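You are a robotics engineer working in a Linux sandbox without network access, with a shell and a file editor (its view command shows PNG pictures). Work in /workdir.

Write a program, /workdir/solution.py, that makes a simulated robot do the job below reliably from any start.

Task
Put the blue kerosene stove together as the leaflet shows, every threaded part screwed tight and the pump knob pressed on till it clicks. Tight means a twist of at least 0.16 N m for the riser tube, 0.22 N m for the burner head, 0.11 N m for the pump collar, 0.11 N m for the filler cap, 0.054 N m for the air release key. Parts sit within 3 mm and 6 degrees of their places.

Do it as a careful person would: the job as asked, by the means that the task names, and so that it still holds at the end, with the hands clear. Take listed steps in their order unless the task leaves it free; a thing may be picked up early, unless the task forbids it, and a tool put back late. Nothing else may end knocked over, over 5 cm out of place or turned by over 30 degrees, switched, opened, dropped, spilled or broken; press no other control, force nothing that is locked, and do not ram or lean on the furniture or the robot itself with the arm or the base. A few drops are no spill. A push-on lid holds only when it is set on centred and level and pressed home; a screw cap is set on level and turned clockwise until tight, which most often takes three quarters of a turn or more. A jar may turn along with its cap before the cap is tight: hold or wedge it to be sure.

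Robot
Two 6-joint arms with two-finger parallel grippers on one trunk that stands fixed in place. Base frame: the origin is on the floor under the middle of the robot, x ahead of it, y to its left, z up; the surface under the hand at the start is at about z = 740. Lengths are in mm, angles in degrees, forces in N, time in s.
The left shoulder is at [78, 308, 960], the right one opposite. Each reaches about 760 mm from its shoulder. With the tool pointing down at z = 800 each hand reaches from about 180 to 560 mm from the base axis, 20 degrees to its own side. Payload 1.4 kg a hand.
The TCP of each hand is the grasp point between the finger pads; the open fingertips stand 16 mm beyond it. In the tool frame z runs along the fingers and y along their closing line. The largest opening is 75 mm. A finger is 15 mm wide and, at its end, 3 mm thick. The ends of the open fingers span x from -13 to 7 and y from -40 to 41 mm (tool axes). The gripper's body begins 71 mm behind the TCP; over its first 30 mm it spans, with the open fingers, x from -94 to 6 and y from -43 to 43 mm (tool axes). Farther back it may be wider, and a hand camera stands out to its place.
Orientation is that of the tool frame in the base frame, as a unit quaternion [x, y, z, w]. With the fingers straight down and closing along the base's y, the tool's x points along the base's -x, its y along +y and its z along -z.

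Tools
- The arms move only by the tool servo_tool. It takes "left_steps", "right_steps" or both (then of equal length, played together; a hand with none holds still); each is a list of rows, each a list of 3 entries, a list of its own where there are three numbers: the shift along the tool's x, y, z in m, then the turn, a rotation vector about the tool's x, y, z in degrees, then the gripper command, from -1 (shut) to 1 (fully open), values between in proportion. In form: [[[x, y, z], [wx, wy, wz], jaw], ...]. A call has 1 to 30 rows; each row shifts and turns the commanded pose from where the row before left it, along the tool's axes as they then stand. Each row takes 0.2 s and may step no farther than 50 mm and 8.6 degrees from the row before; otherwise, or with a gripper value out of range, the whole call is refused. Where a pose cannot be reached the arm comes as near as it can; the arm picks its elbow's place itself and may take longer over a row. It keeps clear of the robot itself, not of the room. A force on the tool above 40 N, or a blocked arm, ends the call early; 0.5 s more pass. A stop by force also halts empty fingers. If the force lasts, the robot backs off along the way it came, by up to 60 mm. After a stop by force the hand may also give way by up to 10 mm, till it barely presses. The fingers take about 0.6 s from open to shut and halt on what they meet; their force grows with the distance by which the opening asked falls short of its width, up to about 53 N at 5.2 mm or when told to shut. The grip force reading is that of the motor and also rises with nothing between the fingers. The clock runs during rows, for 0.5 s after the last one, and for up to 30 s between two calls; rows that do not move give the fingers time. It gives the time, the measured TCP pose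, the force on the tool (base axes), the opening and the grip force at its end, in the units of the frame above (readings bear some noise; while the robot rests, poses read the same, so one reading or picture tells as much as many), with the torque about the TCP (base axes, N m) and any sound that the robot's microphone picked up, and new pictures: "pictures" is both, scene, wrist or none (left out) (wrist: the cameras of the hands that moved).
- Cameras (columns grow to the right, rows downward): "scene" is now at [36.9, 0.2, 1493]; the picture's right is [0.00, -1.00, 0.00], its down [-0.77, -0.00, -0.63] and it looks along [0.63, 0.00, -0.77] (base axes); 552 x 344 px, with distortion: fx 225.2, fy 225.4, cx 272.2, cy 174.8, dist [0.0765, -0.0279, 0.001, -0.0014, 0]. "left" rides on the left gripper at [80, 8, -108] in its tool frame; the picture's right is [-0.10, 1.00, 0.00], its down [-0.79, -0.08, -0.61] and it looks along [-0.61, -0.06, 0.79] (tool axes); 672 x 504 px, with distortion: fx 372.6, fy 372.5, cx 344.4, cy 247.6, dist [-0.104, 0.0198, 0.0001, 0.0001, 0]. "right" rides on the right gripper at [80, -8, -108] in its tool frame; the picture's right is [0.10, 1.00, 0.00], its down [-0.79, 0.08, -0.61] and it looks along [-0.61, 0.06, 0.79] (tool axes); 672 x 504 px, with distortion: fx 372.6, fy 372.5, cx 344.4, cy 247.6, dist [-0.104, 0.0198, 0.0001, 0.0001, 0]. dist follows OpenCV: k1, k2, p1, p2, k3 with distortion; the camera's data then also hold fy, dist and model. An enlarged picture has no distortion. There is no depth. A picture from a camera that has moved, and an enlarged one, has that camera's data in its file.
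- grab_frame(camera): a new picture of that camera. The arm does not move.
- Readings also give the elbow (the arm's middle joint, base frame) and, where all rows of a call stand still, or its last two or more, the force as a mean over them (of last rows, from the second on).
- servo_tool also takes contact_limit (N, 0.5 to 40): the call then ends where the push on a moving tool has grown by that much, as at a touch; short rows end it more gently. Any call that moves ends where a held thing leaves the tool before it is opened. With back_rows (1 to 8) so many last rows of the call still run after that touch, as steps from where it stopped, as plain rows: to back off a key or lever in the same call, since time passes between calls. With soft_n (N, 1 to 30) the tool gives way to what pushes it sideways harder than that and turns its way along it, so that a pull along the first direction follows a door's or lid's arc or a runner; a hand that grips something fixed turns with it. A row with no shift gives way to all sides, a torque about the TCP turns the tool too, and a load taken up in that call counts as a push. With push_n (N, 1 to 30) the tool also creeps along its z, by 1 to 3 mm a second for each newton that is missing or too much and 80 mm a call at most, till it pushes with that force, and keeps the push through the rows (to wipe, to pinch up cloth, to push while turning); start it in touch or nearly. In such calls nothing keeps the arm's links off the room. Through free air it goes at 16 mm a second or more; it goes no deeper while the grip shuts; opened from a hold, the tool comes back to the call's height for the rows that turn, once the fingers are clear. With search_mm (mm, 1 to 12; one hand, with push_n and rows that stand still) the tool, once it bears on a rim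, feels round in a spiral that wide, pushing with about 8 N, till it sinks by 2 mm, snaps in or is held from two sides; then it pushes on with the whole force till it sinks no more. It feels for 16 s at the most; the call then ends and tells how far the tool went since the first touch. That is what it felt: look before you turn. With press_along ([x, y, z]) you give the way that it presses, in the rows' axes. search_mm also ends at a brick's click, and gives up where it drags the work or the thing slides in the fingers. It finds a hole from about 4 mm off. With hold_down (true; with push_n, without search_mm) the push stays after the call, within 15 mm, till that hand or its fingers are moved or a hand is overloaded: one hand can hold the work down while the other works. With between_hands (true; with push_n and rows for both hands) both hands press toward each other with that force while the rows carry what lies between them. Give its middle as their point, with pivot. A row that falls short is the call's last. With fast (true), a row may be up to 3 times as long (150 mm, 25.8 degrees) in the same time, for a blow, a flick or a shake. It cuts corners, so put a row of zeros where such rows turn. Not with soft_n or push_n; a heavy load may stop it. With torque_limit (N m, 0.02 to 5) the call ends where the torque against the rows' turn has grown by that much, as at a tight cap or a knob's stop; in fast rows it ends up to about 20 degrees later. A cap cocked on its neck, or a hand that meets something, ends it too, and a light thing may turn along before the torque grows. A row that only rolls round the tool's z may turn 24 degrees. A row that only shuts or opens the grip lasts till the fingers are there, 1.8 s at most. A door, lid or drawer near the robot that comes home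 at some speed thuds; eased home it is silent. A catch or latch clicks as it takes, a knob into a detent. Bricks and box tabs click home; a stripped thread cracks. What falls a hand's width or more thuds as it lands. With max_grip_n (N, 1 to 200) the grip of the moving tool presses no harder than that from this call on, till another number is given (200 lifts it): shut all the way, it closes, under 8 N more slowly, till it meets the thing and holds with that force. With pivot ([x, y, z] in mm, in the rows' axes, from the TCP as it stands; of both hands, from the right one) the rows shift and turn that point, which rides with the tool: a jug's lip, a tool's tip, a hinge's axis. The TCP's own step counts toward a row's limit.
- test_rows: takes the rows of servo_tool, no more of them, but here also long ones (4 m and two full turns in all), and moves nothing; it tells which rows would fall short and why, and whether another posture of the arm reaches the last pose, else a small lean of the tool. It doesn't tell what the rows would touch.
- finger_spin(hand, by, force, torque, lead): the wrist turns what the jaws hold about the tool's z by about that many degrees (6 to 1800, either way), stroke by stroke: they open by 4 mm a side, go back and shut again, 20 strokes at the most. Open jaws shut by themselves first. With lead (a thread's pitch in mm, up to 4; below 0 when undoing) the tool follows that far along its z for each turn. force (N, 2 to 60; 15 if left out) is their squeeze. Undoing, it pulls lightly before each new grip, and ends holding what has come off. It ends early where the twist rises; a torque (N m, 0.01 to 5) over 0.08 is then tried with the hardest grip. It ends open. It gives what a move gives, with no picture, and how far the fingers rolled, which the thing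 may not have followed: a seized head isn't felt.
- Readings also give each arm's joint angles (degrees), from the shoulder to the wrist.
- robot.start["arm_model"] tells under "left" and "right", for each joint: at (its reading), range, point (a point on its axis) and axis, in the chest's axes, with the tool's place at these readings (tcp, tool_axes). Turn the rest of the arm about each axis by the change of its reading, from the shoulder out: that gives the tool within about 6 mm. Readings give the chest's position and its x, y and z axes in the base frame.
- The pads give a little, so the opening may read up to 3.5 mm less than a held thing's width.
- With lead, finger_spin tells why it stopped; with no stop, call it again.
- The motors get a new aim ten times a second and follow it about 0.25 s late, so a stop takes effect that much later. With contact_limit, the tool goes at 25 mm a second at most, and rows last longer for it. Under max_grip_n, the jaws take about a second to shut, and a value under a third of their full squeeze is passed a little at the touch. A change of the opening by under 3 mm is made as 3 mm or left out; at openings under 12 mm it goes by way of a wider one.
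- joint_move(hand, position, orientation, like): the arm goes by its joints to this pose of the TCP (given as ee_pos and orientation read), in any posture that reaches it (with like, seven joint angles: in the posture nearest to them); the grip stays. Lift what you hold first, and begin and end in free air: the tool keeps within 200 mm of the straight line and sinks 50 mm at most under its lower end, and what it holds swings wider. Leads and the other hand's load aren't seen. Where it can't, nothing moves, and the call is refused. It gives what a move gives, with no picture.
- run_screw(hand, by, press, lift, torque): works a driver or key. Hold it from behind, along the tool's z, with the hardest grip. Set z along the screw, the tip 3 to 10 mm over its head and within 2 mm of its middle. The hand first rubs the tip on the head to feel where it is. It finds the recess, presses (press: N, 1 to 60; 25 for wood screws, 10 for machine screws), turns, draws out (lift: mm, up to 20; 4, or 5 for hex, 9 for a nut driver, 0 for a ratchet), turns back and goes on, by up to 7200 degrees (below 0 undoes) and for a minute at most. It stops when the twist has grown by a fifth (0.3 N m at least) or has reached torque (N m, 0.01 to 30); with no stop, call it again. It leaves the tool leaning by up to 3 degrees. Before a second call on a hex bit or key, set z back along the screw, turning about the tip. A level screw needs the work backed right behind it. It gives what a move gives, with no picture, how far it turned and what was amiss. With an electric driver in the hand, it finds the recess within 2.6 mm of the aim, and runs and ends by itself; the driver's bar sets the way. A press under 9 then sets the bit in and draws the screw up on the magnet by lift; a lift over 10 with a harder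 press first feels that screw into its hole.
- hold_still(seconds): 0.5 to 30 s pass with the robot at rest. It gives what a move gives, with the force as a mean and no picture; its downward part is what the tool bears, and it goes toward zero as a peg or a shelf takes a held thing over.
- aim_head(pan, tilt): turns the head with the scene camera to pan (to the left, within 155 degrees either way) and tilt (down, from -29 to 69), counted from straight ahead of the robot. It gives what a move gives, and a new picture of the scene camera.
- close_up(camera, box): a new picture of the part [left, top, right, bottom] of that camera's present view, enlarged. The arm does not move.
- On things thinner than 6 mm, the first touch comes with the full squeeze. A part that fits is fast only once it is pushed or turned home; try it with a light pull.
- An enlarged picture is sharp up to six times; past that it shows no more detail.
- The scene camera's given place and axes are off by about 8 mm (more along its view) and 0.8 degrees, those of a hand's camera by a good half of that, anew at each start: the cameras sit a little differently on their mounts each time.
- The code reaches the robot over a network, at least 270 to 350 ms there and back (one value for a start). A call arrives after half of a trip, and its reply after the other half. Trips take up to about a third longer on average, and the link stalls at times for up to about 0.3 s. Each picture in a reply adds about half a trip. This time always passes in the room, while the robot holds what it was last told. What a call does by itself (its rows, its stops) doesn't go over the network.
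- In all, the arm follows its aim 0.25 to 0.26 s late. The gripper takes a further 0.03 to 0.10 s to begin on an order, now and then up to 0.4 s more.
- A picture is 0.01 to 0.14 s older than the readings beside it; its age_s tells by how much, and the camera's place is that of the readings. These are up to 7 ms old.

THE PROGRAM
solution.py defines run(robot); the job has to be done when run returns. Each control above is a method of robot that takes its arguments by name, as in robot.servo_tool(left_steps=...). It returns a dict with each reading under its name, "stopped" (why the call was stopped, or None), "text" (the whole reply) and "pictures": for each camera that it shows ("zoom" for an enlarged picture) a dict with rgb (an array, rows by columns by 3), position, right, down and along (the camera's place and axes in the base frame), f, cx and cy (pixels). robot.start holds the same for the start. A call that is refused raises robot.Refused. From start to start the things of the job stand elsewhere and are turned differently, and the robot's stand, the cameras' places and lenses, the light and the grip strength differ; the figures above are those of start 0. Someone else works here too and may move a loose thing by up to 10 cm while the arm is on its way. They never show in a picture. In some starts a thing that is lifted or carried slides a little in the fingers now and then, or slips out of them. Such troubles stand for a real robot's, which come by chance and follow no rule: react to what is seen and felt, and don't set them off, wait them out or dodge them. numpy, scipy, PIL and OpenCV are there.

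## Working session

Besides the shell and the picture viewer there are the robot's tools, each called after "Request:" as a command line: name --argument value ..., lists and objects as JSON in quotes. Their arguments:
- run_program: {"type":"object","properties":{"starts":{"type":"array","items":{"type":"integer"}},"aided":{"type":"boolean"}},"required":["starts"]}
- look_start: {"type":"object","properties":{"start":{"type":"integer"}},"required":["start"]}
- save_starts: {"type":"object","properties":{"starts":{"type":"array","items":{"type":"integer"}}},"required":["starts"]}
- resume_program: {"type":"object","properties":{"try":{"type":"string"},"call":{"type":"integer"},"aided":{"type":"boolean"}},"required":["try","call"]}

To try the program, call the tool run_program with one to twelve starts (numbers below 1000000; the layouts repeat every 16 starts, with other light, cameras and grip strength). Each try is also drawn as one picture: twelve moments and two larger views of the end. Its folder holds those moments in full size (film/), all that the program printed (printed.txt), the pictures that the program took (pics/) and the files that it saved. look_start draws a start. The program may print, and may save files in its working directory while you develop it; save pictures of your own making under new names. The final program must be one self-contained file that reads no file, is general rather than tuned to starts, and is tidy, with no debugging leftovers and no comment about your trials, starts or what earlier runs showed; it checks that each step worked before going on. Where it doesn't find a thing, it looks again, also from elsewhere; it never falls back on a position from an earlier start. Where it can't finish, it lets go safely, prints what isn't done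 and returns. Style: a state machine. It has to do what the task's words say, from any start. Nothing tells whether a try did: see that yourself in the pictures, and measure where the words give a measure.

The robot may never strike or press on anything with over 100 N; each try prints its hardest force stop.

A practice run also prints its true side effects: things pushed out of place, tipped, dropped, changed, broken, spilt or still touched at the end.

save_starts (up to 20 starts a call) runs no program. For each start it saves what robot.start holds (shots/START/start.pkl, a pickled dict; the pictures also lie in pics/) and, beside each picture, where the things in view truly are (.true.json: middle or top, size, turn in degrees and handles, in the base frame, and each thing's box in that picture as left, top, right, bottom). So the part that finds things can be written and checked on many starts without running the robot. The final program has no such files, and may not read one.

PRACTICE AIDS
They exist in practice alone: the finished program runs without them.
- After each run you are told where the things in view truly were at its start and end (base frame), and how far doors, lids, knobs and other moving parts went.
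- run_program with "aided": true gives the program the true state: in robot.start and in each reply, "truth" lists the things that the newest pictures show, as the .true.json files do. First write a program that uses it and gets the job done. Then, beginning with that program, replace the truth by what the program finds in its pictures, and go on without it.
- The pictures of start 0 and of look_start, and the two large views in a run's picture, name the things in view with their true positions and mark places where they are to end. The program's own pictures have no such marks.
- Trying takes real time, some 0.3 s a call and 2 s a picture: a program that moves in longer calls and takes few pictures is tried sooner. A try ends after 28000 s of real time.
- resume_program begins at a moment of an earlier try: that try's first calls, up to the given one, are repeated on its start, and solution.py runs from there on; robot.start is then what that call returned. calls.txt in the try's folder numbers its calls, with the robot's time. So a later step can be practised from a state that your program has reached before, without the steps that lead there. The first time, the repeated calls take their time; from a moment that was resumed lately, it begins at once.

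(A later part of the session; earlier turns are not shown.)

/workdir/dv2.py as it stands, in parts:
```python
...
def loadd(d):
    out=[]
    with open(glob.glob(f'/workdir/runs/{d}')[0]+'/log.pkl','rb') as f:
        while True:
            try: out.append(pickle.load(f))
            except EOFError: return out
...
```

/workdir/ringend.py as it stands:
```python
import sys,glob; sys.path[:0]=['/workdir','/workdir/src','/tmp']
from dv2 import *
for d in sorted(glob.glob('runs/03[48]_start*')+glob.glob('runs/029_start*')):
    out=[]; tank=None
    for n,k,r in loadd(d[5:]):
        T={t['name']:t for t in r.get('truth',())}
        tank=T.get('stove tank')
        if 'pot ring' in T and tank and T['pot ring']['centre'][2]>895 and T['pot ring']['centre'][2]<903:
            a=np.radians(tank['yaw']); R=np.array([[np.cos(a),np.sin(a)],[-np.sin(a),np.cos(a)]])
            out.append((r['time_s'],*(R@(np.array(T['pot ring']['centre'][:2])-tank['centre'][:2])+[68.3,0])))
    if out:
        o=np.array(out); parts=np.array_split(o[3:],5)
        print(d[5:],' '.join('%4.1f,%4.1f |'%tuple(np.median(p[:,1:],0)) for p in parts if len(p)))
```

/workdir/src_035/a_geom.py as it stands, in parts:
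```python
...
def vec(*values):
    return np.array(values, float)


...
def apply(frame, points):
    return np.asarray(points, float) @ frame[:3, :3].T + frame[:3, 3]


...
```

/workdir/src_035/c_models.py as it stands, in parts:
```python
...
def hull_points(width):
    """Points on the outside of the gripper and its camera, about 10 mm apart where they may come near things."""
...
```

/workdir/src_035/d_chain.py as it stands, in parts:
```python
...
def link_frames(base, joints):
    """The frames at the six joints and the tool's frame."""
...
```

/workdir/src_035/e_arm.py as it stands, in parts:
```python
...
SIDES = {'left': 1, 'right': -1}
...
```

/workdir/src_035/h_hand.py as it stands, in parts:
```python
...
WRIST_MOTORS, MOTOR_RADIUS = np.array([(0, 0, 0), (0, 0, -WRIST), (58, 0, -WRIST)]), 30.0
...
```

```bash
cd /workdir && sed -i "s/if 'pot ring' in T and tank/if 'time_s' in r and 'pot ring' in T and tank/" ringend.py && python3 ringend.py; F='sight |STATE|place_at|  wrist|  shove| trim|in hand|adopt|====='; echo 568; sed -n '/DROP leg/,/stood/p' runs/038_start568/dev.txt | grep -vE "$F" | cut -c1-175 ; echo 550;  sed -n '/leg has slipped/,/stood/p' runs/038_start550/dev.txt | grep -vE "$F" | grep -E "leg|shut|put" | cut -c1-175 | head -40
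```

```text
029_start527  0.1,-0.2 |  0.1,-0.2 |  0.1,-0.2 |  0.1,-0.2 |  0.0,-1.2 |
029_start533 -1.1,-2.0 | -2.3,-2.8 | -2.3,-2.8 | -2.3,-2.8 | -2.3,-2.8 |
029_start539 -0.7, 0.4 | -0.7, 0.4 |  0.3, 0.4 |  0.3, 0.4 |  0.3, 0.4 |
029_start541 -0.8, 0.6 | -0.8, 0.6 | -0.8, 0.6 | -0.8, 0.6 | -1.8,-0.3 |
029_start542 -0.9,-1.4 | -0.9,-1.4 | -0.9,-1.4 | -0.9,-1.4 | -0.9,-1.4 |
029_start543  0.2, 0.8 |  0.2, 0.8 |  0.2, 0.8 |  0.2, 0.8 | -0.8, 0.8 |
029_start544 -1.7, 0.8 | -1.7, 0.8 | -1.7, 0.8 | -1.7, 0.8 | -1.7, 0.8 |
029_start545 -1.7, 1.7 | -1.7, 1.7 | -1.7, 1.7 | -1.7, 1.7 | -1.7, 1.7 |
029_start546 -0.7,-1.2 | -0.7,-1.2 | -0.7,-1.2 | -1.7,-1.2 | -1.7,-1.2 |
029_start547  0.2,-0.4 |  0.2,-0.4 |  0.2,-0.4 |  0.2,-0.4 |  0.2,-0.4 |
029_start548 -1.7, 0.0 | -1.7, 0.0 | -1.7, 0.0 | -1.7, 0.0 | -1.7, 0.0 |
029_start549  0.3,-0.8 |  0.3,-0.8 |  1.3,-0.8 |  1.3,-0.8 |  1.3,-0.8 |
034_start542  0.3, 1.8 |  0.3, 1.8 |  0.3, 1.8 |  0.3, 1.8 |  0.3, 1.8 |
034_start551 -0.8,-2.8 | -0.8,-2.8 | -0.8,-2.8 | -0.8,-2.8 | -0.8,-2.8 |
034_start553 -0.7, 0.4 | -0.7, 0.4 | -0.7, 0.4 | -0.7, 0.4 | -0.7, 0.4 |
034_start554  0.2,-0.4 |  0.2,-0.4 |  0.2,-0.4 |  0.2,-0.4 |  0.2,-0.4 |
034_start555 -0.7, 1.4 | -0.7, 1.4 | -0.7, 1.4 | -0.7, 1.4 | -0.7, 1.4 |
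034_start556  0.3,-1.8 |  0.3,-1.8 |  0.3,-1.8 |  0.3,-1.8 |  0.3,-1.8 |
034_start557 -0.8, 0.6 | -0.8, 0.6 | -0.8, 0.6 | -0.8, 0.6 | -1.8, 0.7 |
034_start559  0.2, 0.6 |  0.2, 0.6 |  0.2, 0.6 |  0.2, 0.6 |  0.2, 0.6 |
034_start560  0.3, 0.2 |  0.3, 0.2 |  0.3, 0.2 |  0.3, 0.2 |  0.3,-0.8 |
034_start561  0.0,-0.1 |  0.0,-0.1 |  0.1, 0.9 |  0.0,-0.1 |  0.0,-0.1 |
038_start550 -0.7, 1.4 | -0.7, 1.4 | -0.7, 1.4 |  0.3, 1.4 |  0.3, 1.4 |
038_start552 -0.7,-0.8 | -0.7,-0.8 | -0.7,-0.8 | -0.7,-0.8 | -0.7,-0.8 |
038_start561 -1.0,-1.0 | -1.0,-1.0 | -1.0,-1.0 | -1.0,-1.0 | -0.1,-1.0 |
038_start563 -0.8,-0.4 | -0.8,-0.4 | -0.8,-0.4 | -0.8,-0.4 | -0.8,-0.4 |
038_start564  0.3,-1.4 |  0.3,-1.4 |  0.3,-1.4 |  0.3,-1.4 |  0.3,-1.4 |
038_start566 -0.8,-0.6 | -0.8,-0.6 | -0.8,-0.6 | -0.8,-0.6 | -0.8,-0.6 |
038_start568  0.3, 2.2 |  0.3, 2.2 |  0.3, 3.2 |  0.3, 3.2 |  1.3, 3.2 |
038_start569 -0.8,-0.6 | -0.8,-0.6 | -0.7, 0.4 | -0.7, 0.4 | 12.3, 2.0 |
568
922s c427 p70 DROP leg .49 [420.4 226.4 857.2]
924s c428 p70 REPLY servo_tool {'heard': 'thud, thud'}
925s c429 p70 SETBACK Trouble('let drop')
943s c438 p73 recognise leg 90 ((90 13 .80 .50 12) (90 12 .95 .61 25) (90 -166 .77 .51 13) (90 -166 .89 .59 19)) (T [-171.9 -7.8] .00 8.0 -168.0 90)
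951s c440 p74 before left leg 0 -56.8 [1.7 1.6 .00 .00 .00 -.03]
957s c443 p74 shut 36.5 [-.66 .61 .01] (T [-377.8 113.8] 9.0 164.0 -105.0 2)
959s c444 p74 REPLY servo_tool {'stopped': 'stopped in row 6 (left hand): the held thing left the tool; the commanded pose is now the measured one', 'stopped in row 6 (left ha
960s c445 p74 SETBACK Trouble('the leg has slipped in the fingers')
968s c451 p75 before left leg 0 -56.7 [-.89 .34 .00 .00 .00 .24]
975s c454 p75 shut 36.3 [.11 .11 1.5] (T [-377.8 112.8] 9.0 164.0 -105.0 1)
977s c455 p75 tip 10 0 [-.27 .96 .00] [-43.0 26.2 83.4 59.2 -6.1 70.4] (0 0)
983s c458 p77 measured [-17.5 15.3 42.4] 8.7 36.2 (T [9.9 33.0] 45.0 202.0 61.0 8)
983s c458 p77 try 0
996s c464 p77   land .05 .01
996s c464 p77  landed [.68 -3.3 34.1] 9.8 36.2 (T [28.2 50.7] 38.0 196.0 60.0 9)
1006s c469 p77  settled [-.31 4.6 27.2] 8.1 36.2 (T [23.2 51.8] 31.0 189.0 60.0 8)
1008s c470 p77  upright [1.1 2.9 21.4] .74 36.2 (T [31.3 55.7] 28.0 182.0 60.0 0)
1008s c470 p77  VERDICT leg True truly False
1010s c471 p77  lower 11 1.5 [-.33 .76 9.3] .25 36.2 (T [32.3 55.6] 15.0 169.0 60.0 1)
1011s c472 p77  lower 0 1.5 [-.34 .92 2.9] .33 36.2 (T [32.3 55.6] 10.0 164.0 60.0 1)
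1027s c483 p83 SITS leg 6 [.48 .52 -2.3 .77 -.65 -.35] .96 721 (T [31.3 55.7] 9.0 164.0 60.0 1)
1027s c483 p83 tight route -21
1034s c485 p84 before left leg 12 -43.7 [-1.6 .88 .00 .00 -.00 .28]
1038s c487 p84 REPLY servo_tool {'left hand out of reach, approached as far as the arm can': "row 2 (row 2: the arm would meet the robot's body; short by 10.0 mm and 0.0 degre
1040s c489 p84 REPLY servo_tool {'left hand out of reach, approached as far as the arm can': "row 1 (row 1: the arm would meet the robot's body; short by 21.0 mm and 2.0 degre
1042s c491 p84 REPLY servo_tool {'left hand out of reach, approached as far as the arm can': "row 1 (row 1: the arm would meet the robot's body; short by 22.0 mm and 2.0 degre
1045s c493 p84 REPLY servo_tool {'left hand out of reach, approached as far as the arm can': "row 1 (row 1: the arm would meet the robot's body; short by 23.0 mm and 3.0 degre
1047s c495 p84 REPLY servo_tool {'left hand out of reach, approached as far as the arm can': "row 1 (row 1: the arm would meet the robot's body; short by 24.0 mm and 3.0 degre
1049s c497 p84 REPLY servo_tool {'left hand out of reach, approached as far as the arm can': "row 1 (row 1: the arm would meet the robot's body; short by 4.0 mm and 1.0 degree
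1052s c499 p84 shut .00 [-2.7 6.4 -26.4] (T [-171.9 -7.8] .00 8.0 -168.0 90)
1052s c499 p84 SETBACK Trouble('the fingers have missed the leg')
1061s c506 p86 recognise leg 90 ((90 13 .82 .51 19) (90 13 .96 .60 33) (90 -167 .77 .48 13) (90 -167 .88 .58 27)) (T [-171.9 -7.8] .00 8.0 -168.0 90)
1067s c508 p87 before left leg 12 -43.3 [.21 -.75 .00 .00 -.00 .03]
1071s c510 p87 REPLY servo_tool {'left hand out of reach, approached as far as the arm can': "row 2 (row 2: the arm would meet the robot's body; short by 8.0 mm and 0.0 degree
1073s c512 p87 REPLY servo_tool {'left hand out of reach, approached as far as the arm can': "row 1 (row 1: the arm would meet the robot's body; short by 21.0 mm and 1.0 degre
1075s c514 p87 REPLY servo_tool {'left hand out of reach, approached as far as the arm can': "row 1 (row 1: the arm would meet the robot's body; short by 20.0 mm and 1.0 degre
1077s c516 p87 REPLY servo_tool {'left hand out of reach, approached as far as the arm can': "row 1 (row 1: the arm would meet the robot's body; short by 20.0 mm and 2.0 degre
1080s c518 p87 REPLY servo_tool {'left hand out of reach, approached as far as the arm can': "row 1 (row 1: the arm would meet the robot's body; short by 20.0 mm and 2.0 degre
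1082s c520 p87 REPLY servo_tool {'left hand out of reach, approached as far as the arm can': "row 1 (row 1: the arm would meet the robot's body; short by 4.0 mm and 1.0 degree
1084s c522 p87 shut .00 [-.14 4.5 -25.3] (T [-171.9 -7.8] .00 8.0 -168.0 90)
1084s c522 p87 SETBACK Trouble('the fingers have missed the leg')
1092s c529 p89 recognise leg 90 ((90 -168 .90 .76 38) (90 -167 .95 .71 39) (90 12 .80 .64 32) (90 13 .93 .76 43)) (T [-171.9 -7.8] .00 8.0 -168.0 90)
1098s c531 p90 before left leg 12 -35.9 [-7.2 -1.1 .00 .00 -.00 -.25]
1106s c535 p90 shut 9.1 [-1.1 2.0 -1.4] (T [-167.9 -6.9] .00 8.0 -168.0 90)
1108s c536 p90 tight route -9
1116s c538 p90 lowered [1.4 1.6 1.4]
1120s c540 p90 put leg 90 [276.4 541.6 740.0] (T [-501.9 -64.1] .00 8.0 120.0 90)
1124s c543 p92 recognise leg 90 ((90 -60 .89 .76 46) (90 121 .86 .79 39) (90 120 .82 .64 35) (90 -60 .75 .66 37)) (T [-501.9 -64.1] .00 8.0 120.0 90)
1132s c545 p93 before left leg -12 73.9 [.03 -4.2 .00 -.00 .00 .08]
1141s c549 p93 shut 9.0 [-.21 .14 -3.7] (T [-500.0 -70.1] .00 8.0 115.0 90)
1141s c549 p93 SETBACK Trouble('the fingers have missed the leg')
1149s c556 p95 recognise leg 90 ((90 115 .91 .84 45) (90 -65 .90 .84 45) (90 -64 .79 .64 31) (90 115 .79 .66 34)) (T [-500.0 -70.1] .00 8.0 115.0 90)
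1159s c558 p96 before left leg 0 -56.3 [-5.9 14.0 .00 .00 .00 -.12]
1168s c562 p96 shut 4.5 [-.88 .05 -2.1] (T [-506.6 -46.0] .00 8.0 123.0 90)
1168s c562 p96 SETBACK Trouble('the fingers have missed the leg')
1176s c569 p98 recognise leg 90 ((90 -56 .79 .69 20) (90 -57 .89 .79 35) (90 124 .71 .50 9) (90 124 .79 .69 20)) (T [-506.6 -46.0] .00 8.0 123.0 90)
1188s c571 p99 before left leg 12 110.1 [-.89 .47 .00 -.00 -.00 .26]
1196s c575 p99 shut 36.2 [-.30 -1.9 -3.0] (T [-506.6 -46.0] .00 8.0 123.0 90)
1204s c578 p99 lowered [-.27 -1.4 -2.7]
1211s c581 p99 stood [-9.0 2.3 .64 -.10 -1.3 .30] (T [-510.8 58.1] .00 154.0 110.0 8)
550
759s c349 p57 SETBACK Trouble('the leg has slipped in the fingers')
787s c358 p60 recognise leg 90 ((90 -168 .89 .56 17) (90 12 .90 .56 17) (90 13 .80 .47 9) (90 -168 .80 .45 6)) (T [-239.1 108.8] -17.0 40.0 -77.0 83)
792s c360 p61 before left leg 0 65.2 [.76 .30 .00 .00 .00 .12]
797s c363 p61 shut 36.5 [.12 -.21 .14] (T [-270.3 17.8] 9.0 164.0 -75.0 1)
826s c379 p63  VERDICT leg True truly False
836s c388 p67 SITS leg 4 [-.66 -.43 -1.1 -.94 -.31 .84] .95 466 (T [32.3 -55.8] 9.0 164.0 -60.0 1)
841s c390 p68 before left leg 0 74.3 [-2.4 -1.8 .00 .00 .00 -.21]
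846s c393 p68 shut 36.4 [-.13 .23 -.41] (T [-318.7 5.5] 9.0 164.0 -75.0 1)
880s c410 p70  VERDICT leg True truly False
895s c422 p76 SITS leg 6 [.78 .23 -2.7 -.21 .13 -.06] .95 702 (T [32.2 55.3] 10.0 164.0 61.0 0)
902s c424 p77 before left leg 0 -16.5 [.74 5.2 .00 .00 .00 2.1]
909s c428 p77 shut 7.2 [-2.1 1.3 -3.6] (T [-235.1 109.7] -17.0 40.0 -80.0 83)
920s c433 p77 put leg 90 [496.5 314.4 740.0] (T [-280.9 173.3] -27.0 41.0 -172.0 78)
923s c436 p79 recognise leg 90 ((90 -75 .88 .55 24) (90 104 .84 .56 24) (90 105 .82 .54 22) (90 -75 .78 .51 18)) (T [-280.9 173.3] -27.0 41.0 -172.0 78)
929s c438 p80 before left leg 0 63.0 [-5.4 106.3 .00 .00 .00 175.5]
935s c440 p81 before left leg 0 -88.1 [-10.7 -103.8 .00 .00 .00 179.4]
941s c442 p82 before left leg -12 62.1 [9.0 117.4 .00 -.00 .00 -179.1]
948s c444 p83 before left leg -12 -81.3 [-8.1 -118.9 .00 .00 .00 179.1]
954s c446 p84 before left leg 0 67.8 [10.5 103.6 .00 -.00 -.00 -179.1]
960s c448 p85 before left leg -12 -82.8 [-10.3 -106.4 .00 -.00 .00 179.2]
967s c450 p86 before left leg -12 62.1 [8.8 118.3 .00 -.00 -.00 -179.3]
973s c452 p87 before left leg -12 -80.9 [-9.2 -119.0 .00 -.00 .00 179.1]
980s c454 p88 before left leg 0 67.7 [11.0 104.0 .00 -.00 -.00 -178.8]
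986s c456 p89 before left leg -12 -82.9 [-10.2 -106.4 .00 -.00 -.00 178.9]
993s c458 p90 before left leg -12 62.1 [3.3 -10.4 .00 -.00 .00 .80]
1000s c462 p90 shut 6.8 [-2.1 1.8 -7.0] (T [-280.1 167.3] -27.0 41.0 178.0 78)
1000s c462 p90 SETBACK Trouble('the fingers have missed the leg')
1008s c469 p92 recognise leg 90 ((90 95 .85 .69 29) (90 -85 .87 .70 34) (90 -84 .81 .60 31) (90 95 .84 .59 28)) (T [-280.1 167.3] -27.0 41.0 -178.0 78)
1014s c471 p93 before left leg 12 96.5 [38.1 -168.6 .00 -.00 .00 178.9]
1020s c473 p94 before left leg 12 -106.1 [-40.0 166.3 .00 .00 -.00 179.3]
1027s c475 p95 before left leg 12 97.9 [38.1 -147.8 .00 -.00 .00 -179.2]
1034s c477 p96 before left leg 12 -103.2 [-37.9 147.3 .00 .00 .00 179.1]
1040s c479 p97 before left leg 12 98.2 [4.9 -148.0 .00 -.00 .00 169.8]
1047s c481 p98 before left leg 12 -92.6 [.57 9.4 .00 .00 -.00 -.19]
1054s c485 p98 shut 36.2 [-.86 1.3 -7.2] (T [-280.3 161.3] .00 8.0 -99.0 90)
```

```bash
cd /workdir && ls runs/038_start567/p | sed -n '50,56p;92,100p' | tr '\n' ' '; sed -n '/DROP outer/,+14p' runs/038_start567/dev.txt | cut -c1-160; sed -n '/DROP leg/,+22p' runs/038_start567/dev.txt | grep -v STATE | cut -c1-160; cat mont.py | head -12; sed -n 60,128p src/c_models.py | cut -c1-150
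```

```text
050_r.png 051_r.png 052_s.png 053_sz.png 054_sz.png 055_sz.png 056_sz.png 092_sz.png 093_sz.png 094_sz.png 095_l.png 096_lz.png 097_l.png 098_r.png 099_r.png 100_rz.png 661s c295 p50 DROP outer burner cap .77 [429.7 -78.5 871.9]
663s c296 p50 REPLY servo_tool {'heard': 'thud'}
665s c297 p50 SETBACK Trouble('let drop')
665s c297 p50 STATE recover
671s c301 p50 STATE resume
671s c301 p50 STATE search
672s c303 p51 adopt ((er cap 90 .76 None))
679s c309 p56 adopt ((er cap 90 .54 None))
687s c314 p61 adopt ((er cap 90 .52 None))
693s c319 p66 adopt ((er cap 90 .53 None))
700s c321 p67 adopt ((er cap 90 .37 None))
704s c323 p68 adopt ((er cap 90 .06 None))
708s c325 p69 adopt ((er cap 90 .44 None))
712s c327 p70 adopt ((er cap 90 .46 None))
716s c329 p71 adopt ((er cap 90 .61 245))
882s c418 p88 DROP leg .44 [417.1 238.6 903.9]
885s c419 p88 REPLY servo_tool {'heard': 'thud'}
886s c420 p88 SETBACK Trouble('let drop')
895s c426 p89 adopt ((leg 90 .70 None))
906s c432 p94 adopt ((leg 90 .76 43))
942s c434 p95 adopt ((leg 90 .78 18))
942s c435 p96 recognise leg 90 ((90 -1 .85 .61 16) (90 179 .85 .61 16) (90 178 .63 .42 2) (90 -2 .68 .44 4)) (T [-189.7 32.0] -26.0 68.0 -103.0 67)
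942s c435 p96 ===== leg 141MB
954s c436 p96 REPLY servo_tool {'left hand out of reach, approached as far as the arm can': "row 6 (row 6: the arm would meet the robot's body; short by 10.0 mm
955s c437 p96 REPLY joint_move {'stopped': "stopped (left hand): the arm was blocked (hand on the robot's body); the commanded pose is now the measured one", 's
955s c438 p97 adopt ((leg 90 .71 31))
955s c438 p97 sight leg 6.0 [.22 -.03 -2.1 -.07 -.06 -.22] .88 42
955s c438 p97 before left leg 36 -11.6 [29.5 1.5 .00 -.00 .00 1.8]
955s c438 p97 ===== leg 141MB
import sys, cv2, numpy as np
def mont(files,out,cols=2,scale=1.0,label=True):
    ims=[cv2.imread(f) if isinstance(f,str) else f for f in files]
    ims=[cv2.resize(i,None,fx=scale,fy=scale,interpolation=cv2.INTER_CUBIC if scale>1 else cv2.INTER_AREA) if scale!=1 else i.copy() for i in ims]
    h=max(i.shape[0] for i in ims); w=max(i.shape[1] for i in ims)
    rows=(len(ims)+cols-1)//cols
    M=np.zeros((rows*h,cols*w,3),np.uint8)
    for k,i in enumerate(ims):
        if label and isinstance(files[k],str): cv2.putText(i,files[k].split('/')[-1][:-4],(2,12),0,0.4,(0,255,255),1)
        M[k//cols*h:k//cols*h+i.shape[0],k%cols*w:k%cols*w+i.shape[1]]=i
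    cv2.imwrite(out,M)
if __name__=='__main__':


class Kind:
    """A sort of part; period is the turn after which it looks the same, falls are the angles at which it can lie.

    Its holds (frame, width) are places where the fingers can close on it, along the frame's y.
    Its posts (x, y, z, radius) are upright cylinders that stand for it in checks of clearance.
    """

    def __init__(self, name, shapes, radius, height, holds=(), period=0, posts=None, middle=None, falls=()):
        self.name, self.shapes, self.radius, self.height = name, shapes, radius, height
        self.holds, self.period = holds, period
        self.posts = np.array([(0, 0, 0, radius), (0, 0, height, radius)] if posts is None else posts, float)
        self.material = shapes[0].material
        self.middle = UP * height / 2 if middle is None else vec(*middle)
        self.reach = max(norm(shape.middle - self.middle) + shape.reach for shape in shapes)
        self.large = self.reach > 45
        self.corners = np.vstack([shape.corners for shape in shapes])
        self.upright, self.rest, self.angle = self, np.eye(4), 0
        self.ways = [self] + [Toppled(self, angle, *holds[-1]) for angle in falls]

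    def grounded(self, rotation):
        """The pose in which the part, turned so, touches the ground, with its middle over the origin."""
        frame = pose(rotation=rotation) @ pose(-self.middle)
        return shifted(frame, -apply(frame, self.corners)[:, 2].min() * UP)


class Toppled(Kind):
    """A sort of part as it lies when it has fallen over toward the x of a hold; rest is the upright sort's pose in it."""

    def __init__(self, upright, angle, hold, width):
        rest = upright.grounded(turn([0, angle, 0]) @ hold[:3, :3].T)
        waist = apply(rest, hold[:3, 3])
        waist[2] = max(waist[2], 8.5) if waist[2] > 5 or angle == 180 else 6
        ways = holds(waist, width) if angle == 180 else holds(waist, width, (0, 180))
        super().__init__(upright.name, [Moved(shape, rest) for shape in upright.shapes], upright.radius,
                         apply(rest, upright.corners)[:, 2].max(), ways, 360 * (angle != 180), posts_at(upright, rest))
        self.upright, self.rest, self.angle = upright, rest, abs(angle)


def posts_at(kind, frame):
    posts = np.c_[apply(frame, kind.posts[:, :3]), kind.posts[:, 3]]
    posts[:, 2] += posts[:, 3] * math.sin(math.radians(lean_of(frame)))
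    return posts


def bored(radius, depth):
    """The start of a profile with a bore from below."""
    return [(0, depth), (radius, depth), (radius, 0)]


RISER = Kind('riser tube', [
    Lathe(bored(3, 9) + [(13.15, 0), (13.15, 5.8), (9, 10), (9, 18.8)], BRASS, rims=[2, 3, 4]),
    Loft(hexagon(25.4, 18.8), hexagon(25.4, 37), BRASS), Loft(hexagon(25.4, 37), hexagon(20.8, 39.1), BRASS, False),
    Lathe([(10, 39.1), (10, 45), (3.85, 45), (3.85, 56.2), (3, 57), (0, 57)], BRASS, rims=[1, 2, 4])],
    14.7, 57, holds(26 * UP, 25.4, range(30, 390, 60)), 60,
    [(0, 0, 0, 14), (0, 0, 22, 14), (0, 0, 45, 14), (0, 0, 57, 4)])
CUP = Kind('priming cup', [
    Lathe([(4.4, 0), (20, 0), (25, 7.3), (25, 12.8), (23, 12.8), (20.7, 2.6), (4.4, 2.6), (4.4, 0)], BRASS,
          rims=range(7))], 25, 13, holds(10.5 * UP, 50), falls=[180])
HEAD = Kind('burner head', [
    Lathe(bored(4, 9) + [(12, 0), (12, 20), (24.1, 24.6), (25.1, 33.6), (25.1, 40.4), (21.4, 40.4), (21.4, 33.8),
                         (6, 33.8), (6, 44.9), (4.5, 45.9), (0, 45.9)], BRASS, rims=[2, 3, 5, 6, 7, 8, 10, 12])],
    25.1, 46, holds(35 * UP, 50.2), posts=[(0, 0, 0, 25), (0, 0, 40.3, 25), (0, 0, 46, 6)], falls=[64, 165])
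INNER_CAP = Kind('inner burner cap', [
    Lathe([(10.8, 15.6), (9.3, 18), (0, 18)], STEEL, rims=[0]), Lathe([(10.8, 0), (10.8, 15.6)], MIRROR, rims=[0]),
    Lathe(bored(8, 15) + [(10.8, 0)], STEEL, rims=[2])], 10.7, 18, holds(15 * UP, 21.4), falls=[90, 180])
OUTER_CAP = Kind('outer burner cap', [
    Lathe([(0, 24), (18.5, 24), (18.5, 1.3), (20.5, 1.3), (20.7, 25.4), (20.1, 26.8), (0, 26.8)], BLACK, rims=[1, 2, 3, 5])],
```

```bash
cd /workdir && cat src/d_chain.py; cat > body.py <<'E'
import sys,glob; sys.path[:0]=['/workdir','/workdir/src','/tmp']
from dv2 import *
from devtap import fmt
for d in sorted(glob.glob('runs/03[48]_start*')+glob.glob('runs/02[2-9]_start*')):
    try: L=list(loadd(d[5:]))
    except Exception: continue
    last=-99
    for n,k,r in L:
        for side in ('left','right'):
            key=[x for x in r if x.startswith(side+' hand out of reach')]
            if key and "robot's body" in str(r[key[0]]) or "robot's body" in str(r.get('stopped')) and side in str(r.get('stopped')):
                if r['time_s']-last>20:
                    sg=SIDES[side]; a=np.array(r[side+'_joint angles'])[[0,1,3,4,5,6]]-vec(0,0,0,0,90,0); a*=vec(-sg,1,1,1,sg,-sg)
                    print(d[5:],r['time_s'],side,a.round(),np.round(r[side+'_ee_pos']))
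                last=r['time_s']
E
python3 body.py
```

```text
from c_search import *


# ---------------------------------------------------------------------------
# Kinematics. Joints: swivel, shoulder, elbow, wrist pitch, wrist yaw, roll
# ---------------------------------------------------------------------------

SHOULDER, UPPER_ARM, FOREARM, WRIST, HAND = vec(20, 0, 0), vec(0, 0, 264), vec(245, 0, 60), 74.0, vec(44, 0, 166.3)
# Near its full stretch the arm strays from its readings, so the elbow is kept well bent.
LOWEST, HIGHEST = vec(-140, -80, 44, -84, -84, -114), vec(140, 112, 168, 84, 84, 114)
# Swivelled farther toward the other side, the arm meets the trunk.
INWARD_SWIVEL = 67


def link_frames(base, joints):
    """The frames at the six joints and the tool's frame."""
    swivel, shoulder, elbow, pitch, yaw, roll = joints
    frames = [flat_pose(base, swivel)]
    for offset, rotation in ((SHOULDER, turn([0, shoulder, 0])), (UPPER_ARM, turn([0, elbow - 90, 0])),
                             (FOREARM, turn([0, pitch - 90, 0])), (-UP * WRIST, turn([yaw, 0, 0])),
                             (0 * UP, TOOL_DOWN @ turn([0, 0, roll])), (HAND, None)):
        frames.append(frames[-1] @ pose(offset, rotation))
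    return frames


def tool_at(base, joints):
    return link_frames(base, joints)[-1]


def joints_for(base, tool, stretch=False):
    """The joints that give this tool pose, or None where it lies beyond the stretched arm."""
    wrist = apply(tool, -HAND) - base
    swivel = heading(wrist)
    axes = turn([0, 0, -swivel]) @ tool[:3, :3] @ TOOL_DOWN
    tilt = math.atan2(axes[0, 2], axes[2, 2])
    yaw = -math.degrees(math.asin(np.clip(axes[1, 2], -1, 1)))
    roll = -math.degrees(math.atan2(axes[1, 0], axes[1, 1]))
    out, up = math.hypot(*wrist[:2]) + WRIST * math.sin(tilt) - SHOULDER[0], wrist[2] + WRIST * math.cos(tilt)
    upper, fore = norm(UPPER_ARM), norm(FOREARM)
    cosine = (out * out + up * up - upper ** 2 - fore ** 2) / (2 * upper * fore)
    if abs(cosine) > 1 and not stretch:
        return None
    bend = math.acos(np.clip(cosine, -1, 1))
    shoulder = math.degrees(math.atan2(out, up) - math.atan2(fore * math.sin(bend), upper + fore * math.cos(bend)))
    elbow = math.degrees(bend + math.atan2(FOREARM[2], FOREARM[0]))
    return vec(swivel, shoulder, elbow, math.degrees(tilt) + 180 - shoulder - elbow, yaw, roll)


def joint_slack(joints):
    """How many degrees the joints stand inside their working ranges."""
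    return -90.0 if joints is None else float(np.minimum(joints - LOWEST, HIGHEST - joints).min())


def joint_twists(base, joints, point):
    """Per joint, the motion of a point on the tool (mm per radian) and the joint's axis."""
    frames = link_frames(base, joints)
    axes = np.array([frame[:3, column] for frame, column in zip(frames, (2, 1, 1, 1, 0, 2))])
    return np.cross(axes, point - np.array([frame[:3, 3] for frame in frames[:6]])), axes
023_start410 214.5 left [-11.   8. 153.  -2.  -4.  16.] [295. 258. 769.]
024_start501 2543.9 right [ 50.  12. 129.  40.   0. -89.] [ 268. -118.  828.]
025_start517 1150.5 right [  56.    7.  136.   36.    1. -108.] [ 241. -102.  822.]
027_start533 211.7 left [-72.  55.  60.  30.  31. -38.] [ 302. -235.  851.]
038_start566 1359.4 right [ 39. -44. 162.  18. -12.   9.] [ 245. -185.  888.]
038_start567 953.9 left [-22.  -4. 156.  -2.  13. -12.] [307. 230. 809.]
038_start568 1038.1 left [-26.   8. 147.  14.   7. -43.] [266. 189. 781.]
038_start568 1070.9 left [-26.   8. 146.  14.   6. -43.] [266. 189. 781.]
038_start570 1011.7 left [-55.   2. 154.   8.  80. -69.] [306. 222. 882.]
038_start570 1493.2 left [-54.  15. 152. -21.  -1.  98.] [294.  48. 792.]
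```

```bash
cd /workdir && python3 mont.py v/m1.png 3 0.7 runs/038_start567/p/051_r.png runs/038_start567/p/095_l.png runs/038_start567/p/097_l.png && python3 -c "
import cv2;print(cv2.imread('/workdir/v/m1.png').shape)"
```

```text
(353, 1410, 3)
```

View /workdir/v/m1.png

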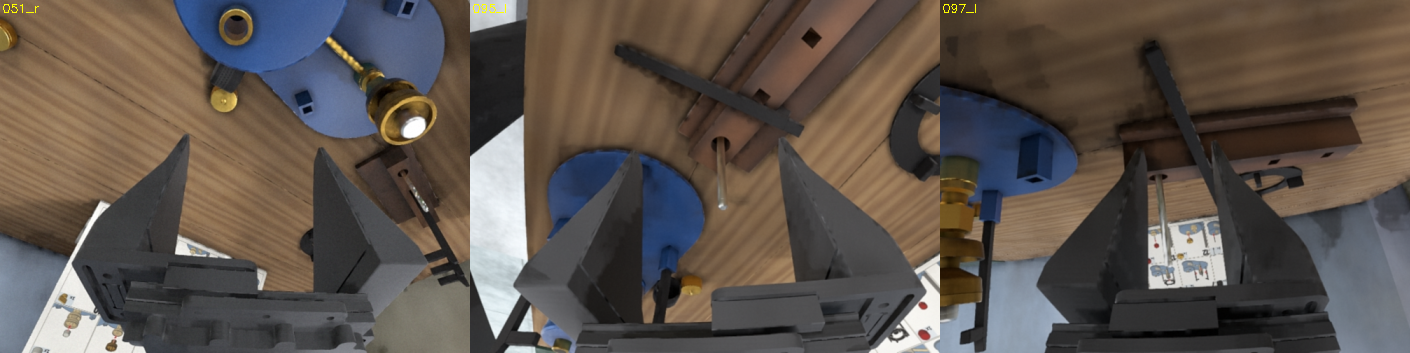

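```bash
cd /workdir && cat > body2.py <<'E'
import sys,glob; sys.path[:0]=['/workdir','/workdir/src','/tmp']
from dv2 import *
from h_hand import *
def pts(side,a):
    base=vec(60,SIDES[side]*300,960); F=link_frames(base,a); t=F[-1]
    H=apply(t,hull_points(40))
    def d(p): p=np.atleast_2d(p); return np.hypot(p[:,0],np.maximum(abs(p[:,1])-50,0)).min()
    def b(p): p=np.atleast_2d(p); return np.hypot(p[:,0]-60,abs(p[:,1])-300).min()
    M=apply(F[3],WRIST_MOTORS)
    return np.array([d(F[2][:3,3]),d(M),d(H),b(M),b(H),M[0,2]])
ev=[('left',[-11,8,153,-2,-4,16]),('right',[50,12,129,40,0,-89]),('right',[56,7,136,36,1,-108]),('left',[-72,55,60,30,31,-38]),('right',[39,-44,162,18,-12,9]),('left',[-22,-4,156,-2,13,-12]),('left',[-26,8,147,14,7,-43]),('left',[-55,2,154,8,80,-69]),('left',[-54,15,152,-21,-1,98])]
for s,a in ev: print(s,a,pts(s,np.array(a,float)).round())
A=[]
for d in sorted(glob.glob('runs/034_start*')+glob.glob('runs/029_start*')):
    for n,k,r in loadd(d[5:]):
        for side in SIDES:
            if side+'_steps' in k and side+'_joint angles' in r:
                sg=SIDES[side]; a=np.array(r[side+'_joint angles'])[[0,1,3,4,5,6]]-vec(0,0,0,0,90,0); a*=vec(-sg,1,1,1,sg,-sg)
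                if a[2]>110: A.append(np.r_[a,pts(side,a)])
A=np.array(A); print(len(A)); np.set_printoptions(suppress=True,linewidth=150)
for c in (7,8,9): print(A[np.argsort(A[:,c])[[0,3,10,30,100]]].round())
print(np.percentile(A[:,2],[90,99,100]))
E
grep -n "self.base =" src/e_arm.py; OMP_NUM_THREADS=1 python3 body2.py; sed -n '/^for /,$p;/LONG_KINDS = /,$p' src/c_models.py | head -20; grep -n "ways\[" src/c_models.py
```

```text
20:        self.base = vec(*model['point'][0][:2], model['point'][1][2]) + robot.start['chest position']
left [-11, 8, 153, -2, -4, 16] [ 266.  328.  285.  193.   95. 1009.]
right [50, 12, 129, 40, 0, -89] [ 221.  240.  171.  274.  224. 1066.]
right [56, 7, 136, 36, 1, -108] [ 225.  203.  152.  248.  192. 1062.]
left [-72, 55, 60, 30, 31, -38] [ 135.  237.  193.  185.  131. 1062.]
right [39, -44, 162, 18, -12, 9] [ 359.  233.  180.   81.   54. 1088.]
left [-22, -4, 156, -2, 13, -12] [ 257.  286.  223.  170.   97. 1035.]
left [-26, 8, 147, 14, 7, -43] [ 251.  297.  164.  215.  139. 1025.]
left [-55, 2, 154, 8, 80, -69] [ 239.  193.  178.  184.  156. 1024.]
left [-54, 15, 152, -21, -1, 98] [211. 199. 155. 202. 201. 990.]
2156
[[  40.   -4.  156.  -33.  -21.   15.  257.  236.  207.  168.  188. 1034.]
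 [  40.   -4.  156.  -33.  -21.   15.  256.  237.  207.  168.  188. 1034.]
 [  40.   -4.  156.  -32.  -20.   14.  256.  237.  207.  169.  188. 1034.]
 [  48.    6.  117.   53.   -0.  -90.  233.  252.  189.  285.  247. 1140.]
 [  48.    9.  115.   60.   -1.  -88.  229.  259.  188.  291.  235. 1133.]]
[[ -43.    1.  112.   48.   16.  -53.  245.  268.  162.  275.  235. 1185.]
 [ -39.   -0.  116.   44.   15.  -49.  249.  278.  173.  266.  220. 1170.]
 [ -34.   -2.  118.   48.    5.  -31.  253.  295.  174.  259.  165. 1169.]
 [ -34.   -2.  118.   47.    5.  -31.  253.  295.  175.  258.  165. 1168.]
 [ -36.   12.  110.   49.    7.  -32.  240.  322.  189.  313.  200. 1140.]]
[[   4.   10.  163.  -40.   -5.    2.  276.  321.  294.  157.  142.  984.]
 [   4.   24.  162.  -57.   -5.    2.  304.  323.  304.  159.  157.  951.]
 [  40.   -4.  156.  -32.  -20.   15.  257.  237.  207.  168.  188. 1034.]
 [  36.   -3.  156.  -31.  -11.   10.  255.  248.  217.  171.  189. 1034.]
 [  33.    1.  135.    4.   -3.    6.  250.  287.  236.  238.  194. 1086.]]
[130.2  155.84 162.7 ]
for way in LEG.ways[1:]:
    way.holds += [hold for along in (0, 35, -35) for hold in holds((along, 0, 8.5), 9.8, (0, 180))]
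PLUNGER.ways[1].holds += holds((-42, 0, 8.5), 15.3, (0, 180)) + holds((-5, 0, 6), 5.4, (0, 180))
RACK = Kind('rack', [
    block((-100, 100), (-29.7, 54.5), (0, 8.1), DARK_WOOD), block((-100, 100), (-15.8, 16), (8.1, 37.3), DARK_WOOD),
    hole(7.75, (75, 0, 37.3))], 110, 37.3, period=360,
    posts=[(x, 0, 37.3, 20) for x in range(-88, 89, 22)] + [(x, y, 8.1, 26) for x in range(-80, 81, 32) for y in (-8, 33)])
RACK_LEGS = [flat_pose((x, 0, 9), -90) for x in (25, -25, -75)]
RACK_PLUNGER = pose((75, 0, 10))
TANK = Kind('tank', tank_shapes(), 165, 122, period=360, middle=(70, 0, 40), posts=[
    (0, 0, 9.4, 94), (82, 0, 9.4, 80), (*DRUM[:2], 9.4, 66.3), (*DRUM[:2], 104, 61.7), (*NECK, 10.3), (*BARREL, 11),
    (0, 0, 30.7, 13.6), (0, 0, 39, 4)] + [(*socket[:3, 3], 10) for socket in SOCKETS]
    + [(x, 0, 24.6, 6) for x in range(20, 105, 10)])
LOOSE_KINDS = (HEAD, CUP, RISER, FILLER_CAP, COLLAR, KEY, INNER_CAP, OUTER_CAP, KNOB, RING)
LONG_KINDS = (LEG, PLUNGER)
LONG_KINDS = (LEG, PLUNGER)




158:for way in LEG.ways[1:]:
160:PLUNGER.ways[1].holds += holds((-42, 0, 8.5), 15.3, (0, 180)) + holds((-5, 0, 6), 5.4, (0, 180))
```

```bash
cd /workdir && sed -n '/^class Fit/,$p' src/b_vision.py | head -75; cat replay.py; sed -n 1,40p src/c_models.py | grep -n "class Thing" ; sed -n '/^class Thing/,$p' src/c_models.py
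```

```text
class Fit:
    """Result of fitting a body: its frame, and how well each freedom is known.

    Support is the share of its outline that the pictures show, clarity the mean trust in all its edges;
    evidence grows with each edge that shows and falls with each that does not.
    """

    def __init__(self, frame, information, trust, outline):
        self.frame, self.information = frame, information
        self.support = (trust[outline] > 0.25).sum() / max(outline.sum(), 1)
        self.clarity, self.evidence = trust.sum() / max(len(trust), 1), (trust - 0.4).sum()
        self.count, self.trust, self.outline = outline.sum(), trust, outline  # dev


def fit_body(views, shapes, frame, doubt, reach, table, others=(), centre=None):
    """Move a body till its edges lie on those in the views.

    doubt holds the spread of the six freedoms about the first guess, reach is how far off it may be (mm).
    """
    first = frame
    centre = frame[:3, 3] if centre is None else centre
    prior = np.diag(1 / np.maximum(np.array(doubt, float), 1e-3) ** 2) if np.ndim(doubt) == 1 else np.linalg.inv(doubt)
    scales = [view.focal[0] / norm(centre - view.eye) for view in views]
    steps = [nudged(np.eye(4), 0.01 * axis, centre) for axis in np.eye(6)]
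    while True:
        last = reach * max(scales) < 5
        blurs = [max(reach * scale * 0.6, 2.0) for scale in scales]
        sets = [Edges(view, shapes, frame, [*view.gripper, *others], table, min(2.2 * blur + 1, 70), 5 if last else 7)
                for view, blur in zip(views, blurs)]
        for narrowing in (1.0, 0.85, 0.7, 0.6, 0.6):
            information, pull, trusts = np.zeros((6, 6)), np.zeros(6), [np.zeros(0)]
            for edges, blur in zip(sets, blurs):
                if not len(edges.pixels):
                    continue
                shift = edges.shift(frame)
                target, trust = edges.targets(shift, blur * narrowing)
                slopes = np.array([edges.shift(step @ frame) - shift for step in steps]).T / 0.01
                weight = trust * np.where(edges.outline, 1.0, 0.4) / (blur * narrowing) ** 2
                information += slopes.T @ (slopes * weight[:, None])
                pull += slopes.T @ (weight * (target - shift))
                trusts.append(trust)
            gone = twist_between(pose(centre), frame @ inverse(first) @ pose(centre))
            frame = nudged(frame, np.linalg.solve(information + prior, pull - prior @ gone), centre)
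        if last:
            return Fit(frame, information, np.concatenate(trusts), np.concatenate([edges.outline for edges in sets]))
        reach *= 0.4
"job,m=replay('028_start533',71): runs that try's program on its logged replies up to a call"
import pickle,cv2,types,sys,numpy as np
sys.path.insert(0,'/workdir')
import devtap
class Stop(BaseException): pass
class Fake:
    class Refused(Exception): pass
    def __init__(s,d,stop):
        s.f=open(f'/workdir/runs/{d}/log.pkl','rb'); s.d=d; s.stop=stop; s.calls=0; s._n=0; s.last={}; s.start=s.next()[2]
    def next(s):
        while True:
            e=pickle.load(s.f)
            if not e[0].startswith('note'): break
        for p in e[2]['pictures'].values():
            p['rgb']=cv2.imread(f"/workdir/runs/{s.d}/p/"+p['file'].split('/')[-1])[:,:,::-1].copy(); s._n=p['n']
        s.last.update({a:b for a,b in e[2].items() if a in('time_s','truth')})
        return e
    def note(s,*a,**k): pass
    def __getattr__(s,name):
        def g(**k):
            s.calls+=1
            if s.calls>s.stop: raise Stop()
            if not s.__dict__.get('ahead'): s.ahead=s.next()
            if s.ahead[2]['call']>s.calls: raise s.Refused('refused')
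            e,s.ahead=s.ahead,None
            if e[0]!=name: print('DIVERGED',s.calls,name,e[0]); raise Stop()
            return e[2]
        return g
def replay(d,stop,src=None,loud=False):
    m=types.ModuleType('sol'); exec(compile(open(src or f'/workdir/runs/{d}/solution.py').read(),'sol','exec'),m.__dict__)
    r=Fake(d,stop); D=m.DEV; D.robot=r; say=D.say
    if not loud: D.say=lambda *a:None
    job=m.Job(r)
    try: job.run()
    except Stop: pass
    D.say=say
    return job,m
class Thing:
    """A part and where it is thought to be: on its own, or at local in what carries it.

    While it counts as fallen, the way in which it rests is in doubt. Misses are tool poses that failed to take it.
    """

    def __init__(self, kind, local, carrier=None, known=True):
        self.kind, self.local, self.carrier = kind, local, carrier
        self.known, self.fallen, self.misses = known, False, []

    @property
    def frame(self):
        return self.local if self.carrier is None else self.carrier.frame @ self.local

    @property
    def place(self):
        return self.frame[:3, 3]

    @property
    def middle(self):
        return apply(self.frame, self.kind.middle)

    @property
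    def posts(self):
        return posts_at(self.kind, self.frame)

    @property
    def ways(self):
        return self.kind.upright.ways if self.fallen else [self.kind]

    def set(self, frame, kind=None):
        self.kind, self.local, self.carrier, self.known = kind or self.kind, frame, None, True

    def lay(self, frame):
        """It is let go in this pose on the table, and falls into the nearest way of resting."""
        kind = min(self.kind.ways, key=lambda way: (abs(way.angle - lean_of(frame) + 2), -way.rest[2, :3] @ frame[2, :3]))
        axis = 2 if kind.angle else 0
        self.set(standing([*apply(frame, self.kind.middle)[:2], heading(frame[:3, axis]) - heading(kind.rest[:3, axis])]), kind)
        self.fallen = lean_of(frame) > 5

    def doubt(self):
        """It was not found by touch: a loose part is to be looked at again, one already in doubt to be searched for."""
        if self.fallen:
            self.lose()
        self.fallen = self.carrier is None

    def lose(self):
        self.local, self.kind, self.carrier = standing([*self.middle[:2], 0]), self.kind.upright, None
        self.known, self.fallen = False, True


def standing(place, floor=TABLE):
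    return flat_pose((place[0], place[1], floor), place[2])


@lru_cache(maxsize=None)
def hull_points(width):
    """Points on the outside of the gripper and its camera, about 10 mm apart where they may come near things."""
    points = []
    for z in np.r_[15.5, 8, np.arange(-2.7, -57, -9)]:
        back = np.interp(-z, [-15.5, 2.7, 45, 57], [-7, -21.6, -58.8, -75])
        outer = np.interp(-z, [-15.5, 2.7, 45, 57], [2.8, 6.6, 20.3, 26])
        for x in np.linspace(back, 5.6, int((5.6 - back) / 10) + 2):
            points += [(x, side * (width / 2 + y), z) for side in (1, -1) for y in (0, outer)]
    across = max(width / 2 + 29, 46)
    points += [(x, y, -60) for x in np.linspace(-94, 7, 8) for y in np.linspace(-across, across, 9)]
    points += [(x, y, z) for x in (-94, -44, 7) for y in (-44, 0, 44) for z in (-85, -110, -140, -175)]
    camera = ((40, -90), (40, -125), (66, -95), (91, -97), (108, -120), (84, -138))
    points += [(x, y, z) for x, z in camera for y in (-24, 0, 24)]
    return np.array(points)


def gap_between(points, posts):
    """The least distance from points (x, y, z, radius) to posts; below zero where they overlap."""
    if not len(posts):
        return 1e3
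    side = np.hypot(points[:, None, 0] - posts[:, 0], points[:, None, 1] - posts[:, 1]) - posts[:, 3] - points[:, 3:]
    over = points[:, None, 2] - posts[:, 2]
    return float((np.hypot(np.maximum(side, 0), np.maximum(over, 0)) + np.minimum(np.maximum(side, over), 0)).min())
```

```bash
cd /workdir && cat dv2.py | head -40; sed -n '/def view/,/def [a-z]*(s/p' devtap.py; for s in 550 562 563 564 568 569 570; do grep -A6 stood runs/038_start$s/dev.txt | grep -E "stood|in hand" | awk -v s=$s '{print s,$0}' | cut -c1-110 | grep -A1 stood | grep -v '^--'; done
```

```text
from dv import *
from k_fitting import *
import pickle,glob
KINDS={k.name:k for k in list(globals().values()) if isinstance(k,Kind) and not k.angle}
def loadd(d):
    out=[]
    with open(glob.glob(f'/workdir/runs/{d}')[0]+'/log.pkl','rb') as f:
        while True:
            try: out.append(pickle.load(f))
            except EOFError: return out
def noted(d,only=None):
    "views with the notes that follow them, by picture number"
    out={}; last=None; state=None
    for n,k,r in loadd(d):
        if 'truth' in r: state=r
        for c,p in r.get('pictures',{}).items(): last=p
        if n=='note:view' and (only is None or last['n'] in only):
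            v=View(rgb(last)); v.frame=k['frame']; v.note=k; v.state=state; v.n=last['n']
            v.gripper=[(gripper_shapes(k['width']),k['tool'])] if k.get('tool') is not None else []
            v.things=[Thing(KINDS[a],b) for a,b in k['things']]; out[last['n']]=v
    return out
def overlay(v,things=None,s=1.0,crop=None,grip=True):
    things=v.things if things is None else things
    Es=[Edges(v,t.kind.shapes,t.frame,v.gripper+[(o.kind.shapes,o.frame) for o in things if o is not t],TABLE,4) for t in things]
    if grip and v.gripper: Es.append(Edges(v,finger_shapes(v.note['width']),v.note['tool'],[(o.kind.shapes,o.frame) for o in things],TABLE,4))
    return draw(v,Es,s,crop=crop)
def side(ims,name='a',cols=None):
    cols=cols or len(ims); H=max(i.shape[0] for i in ims); W=max(i.shape[1] for i in ims)
    ims=[cv2.copyMakeBorder(i,0,H-i.shape[0],0,W-i.shape[1],0) for i in ims]; ims+=[ims[0]*0]*(-len(ims)%cols)
    cv2.imwrite(f'/workdir/v/{name}.png',np.vstack([np.hstack(ims[i:i+cols]) for i in range(0,len(ims),cols)]))
    def view(s,v,bench,hand=None):
        if s.robot: s.robot.note('view',frame=v.frame,tool=hand and v.tool,width=hand and hand.width,side=hand and hand.side,things=[(t.kind.name,t.frame) for t in bench.things])
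    def truth(s,name,near=None):
550 1070s c491 p98 stood [-8.2 -1.1 4.0 -.11 -1.7 -.35] (T [-431.9 118.5] .00 154.0 -52.0 6)
550 1076s c495 p100 in hand [-3.6 1.7 3.4 -.62 -2.7 -.06] .86 .66 505
562 904s c418 p80 stood [-4.9 -3.5 -.68 .09 -.75 -.16] (T [267.2 108.5] .00 144.0 88.0 25)
562 910s c422 p82 in hand [-5.6 -8.6 1.3 2.8 -1.6 -2.8] .27 .18 379
563 1170s c609 p267 stood [1.5 -1.2 -2.9 .46 -.17 -.09] (T [-194.1 17.8] 14.0 152.0 -132.0 30)
563 1174s c613 p269 in hand [-1.3 .07 .04 -.18 -.05 -.91] .13 .08 520
564 1188s c585 p154 stood [-13.7 -3.8 -3.0 .39 -2.1 -.74] (T [-435.8 -5.6] 2.0 86.0 73.0 45)
564 1196s c589 p156 in hand [-1.4 -4.0 -1.4 .99 .16 -3.3] .13 .41 79
568 1211s c581 p99 stood [-9.0 2.3 .64 -.10 -1.3 .30] (T [-510.8 58.1] .00 154.0 110.0 8)
568 1218s c585 p101 in hand [-6.9 -.68 9.4 .29 -3.3 -1.3] .54 .43 518
569 1314s c625 p118 stood [-13.2 -1.0 7.5 .54 -3.8 -.26] (T [-193.5 11.1] 72.0 93.0 -97.0 90)
569 1322s c629 p120 in hand [-1.3 -1.6 -.68 .23 -.19 -.44] .00 .10 77
570 914s c428 p83 stood [3.9 -.38 -2.3 .43 .65 .19] (T [-108.0 151.4] 2.0 144.0 -151.0 26)
570 918s c432 p85 in hand [4.9 -.30 7.1 .04 .94 -.48] .73 .53 552
570 1014s c483 p95 stood [132.3 -9.5 -114.3 1.2 79.3 -.27] (T [-171.9 -16.5] -1.0 154.0 -151.0 7)
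570 1068s c509 p98 stood [.59 -2.0 2.7 .10 .40 -.17] (T [-452.9 124.4] 18.0 149.0 149.0 35)
570 1075s c513 p100 in hand [-2.7 -.06 3.0 .02 .08 -.71] .71 .52 529
```

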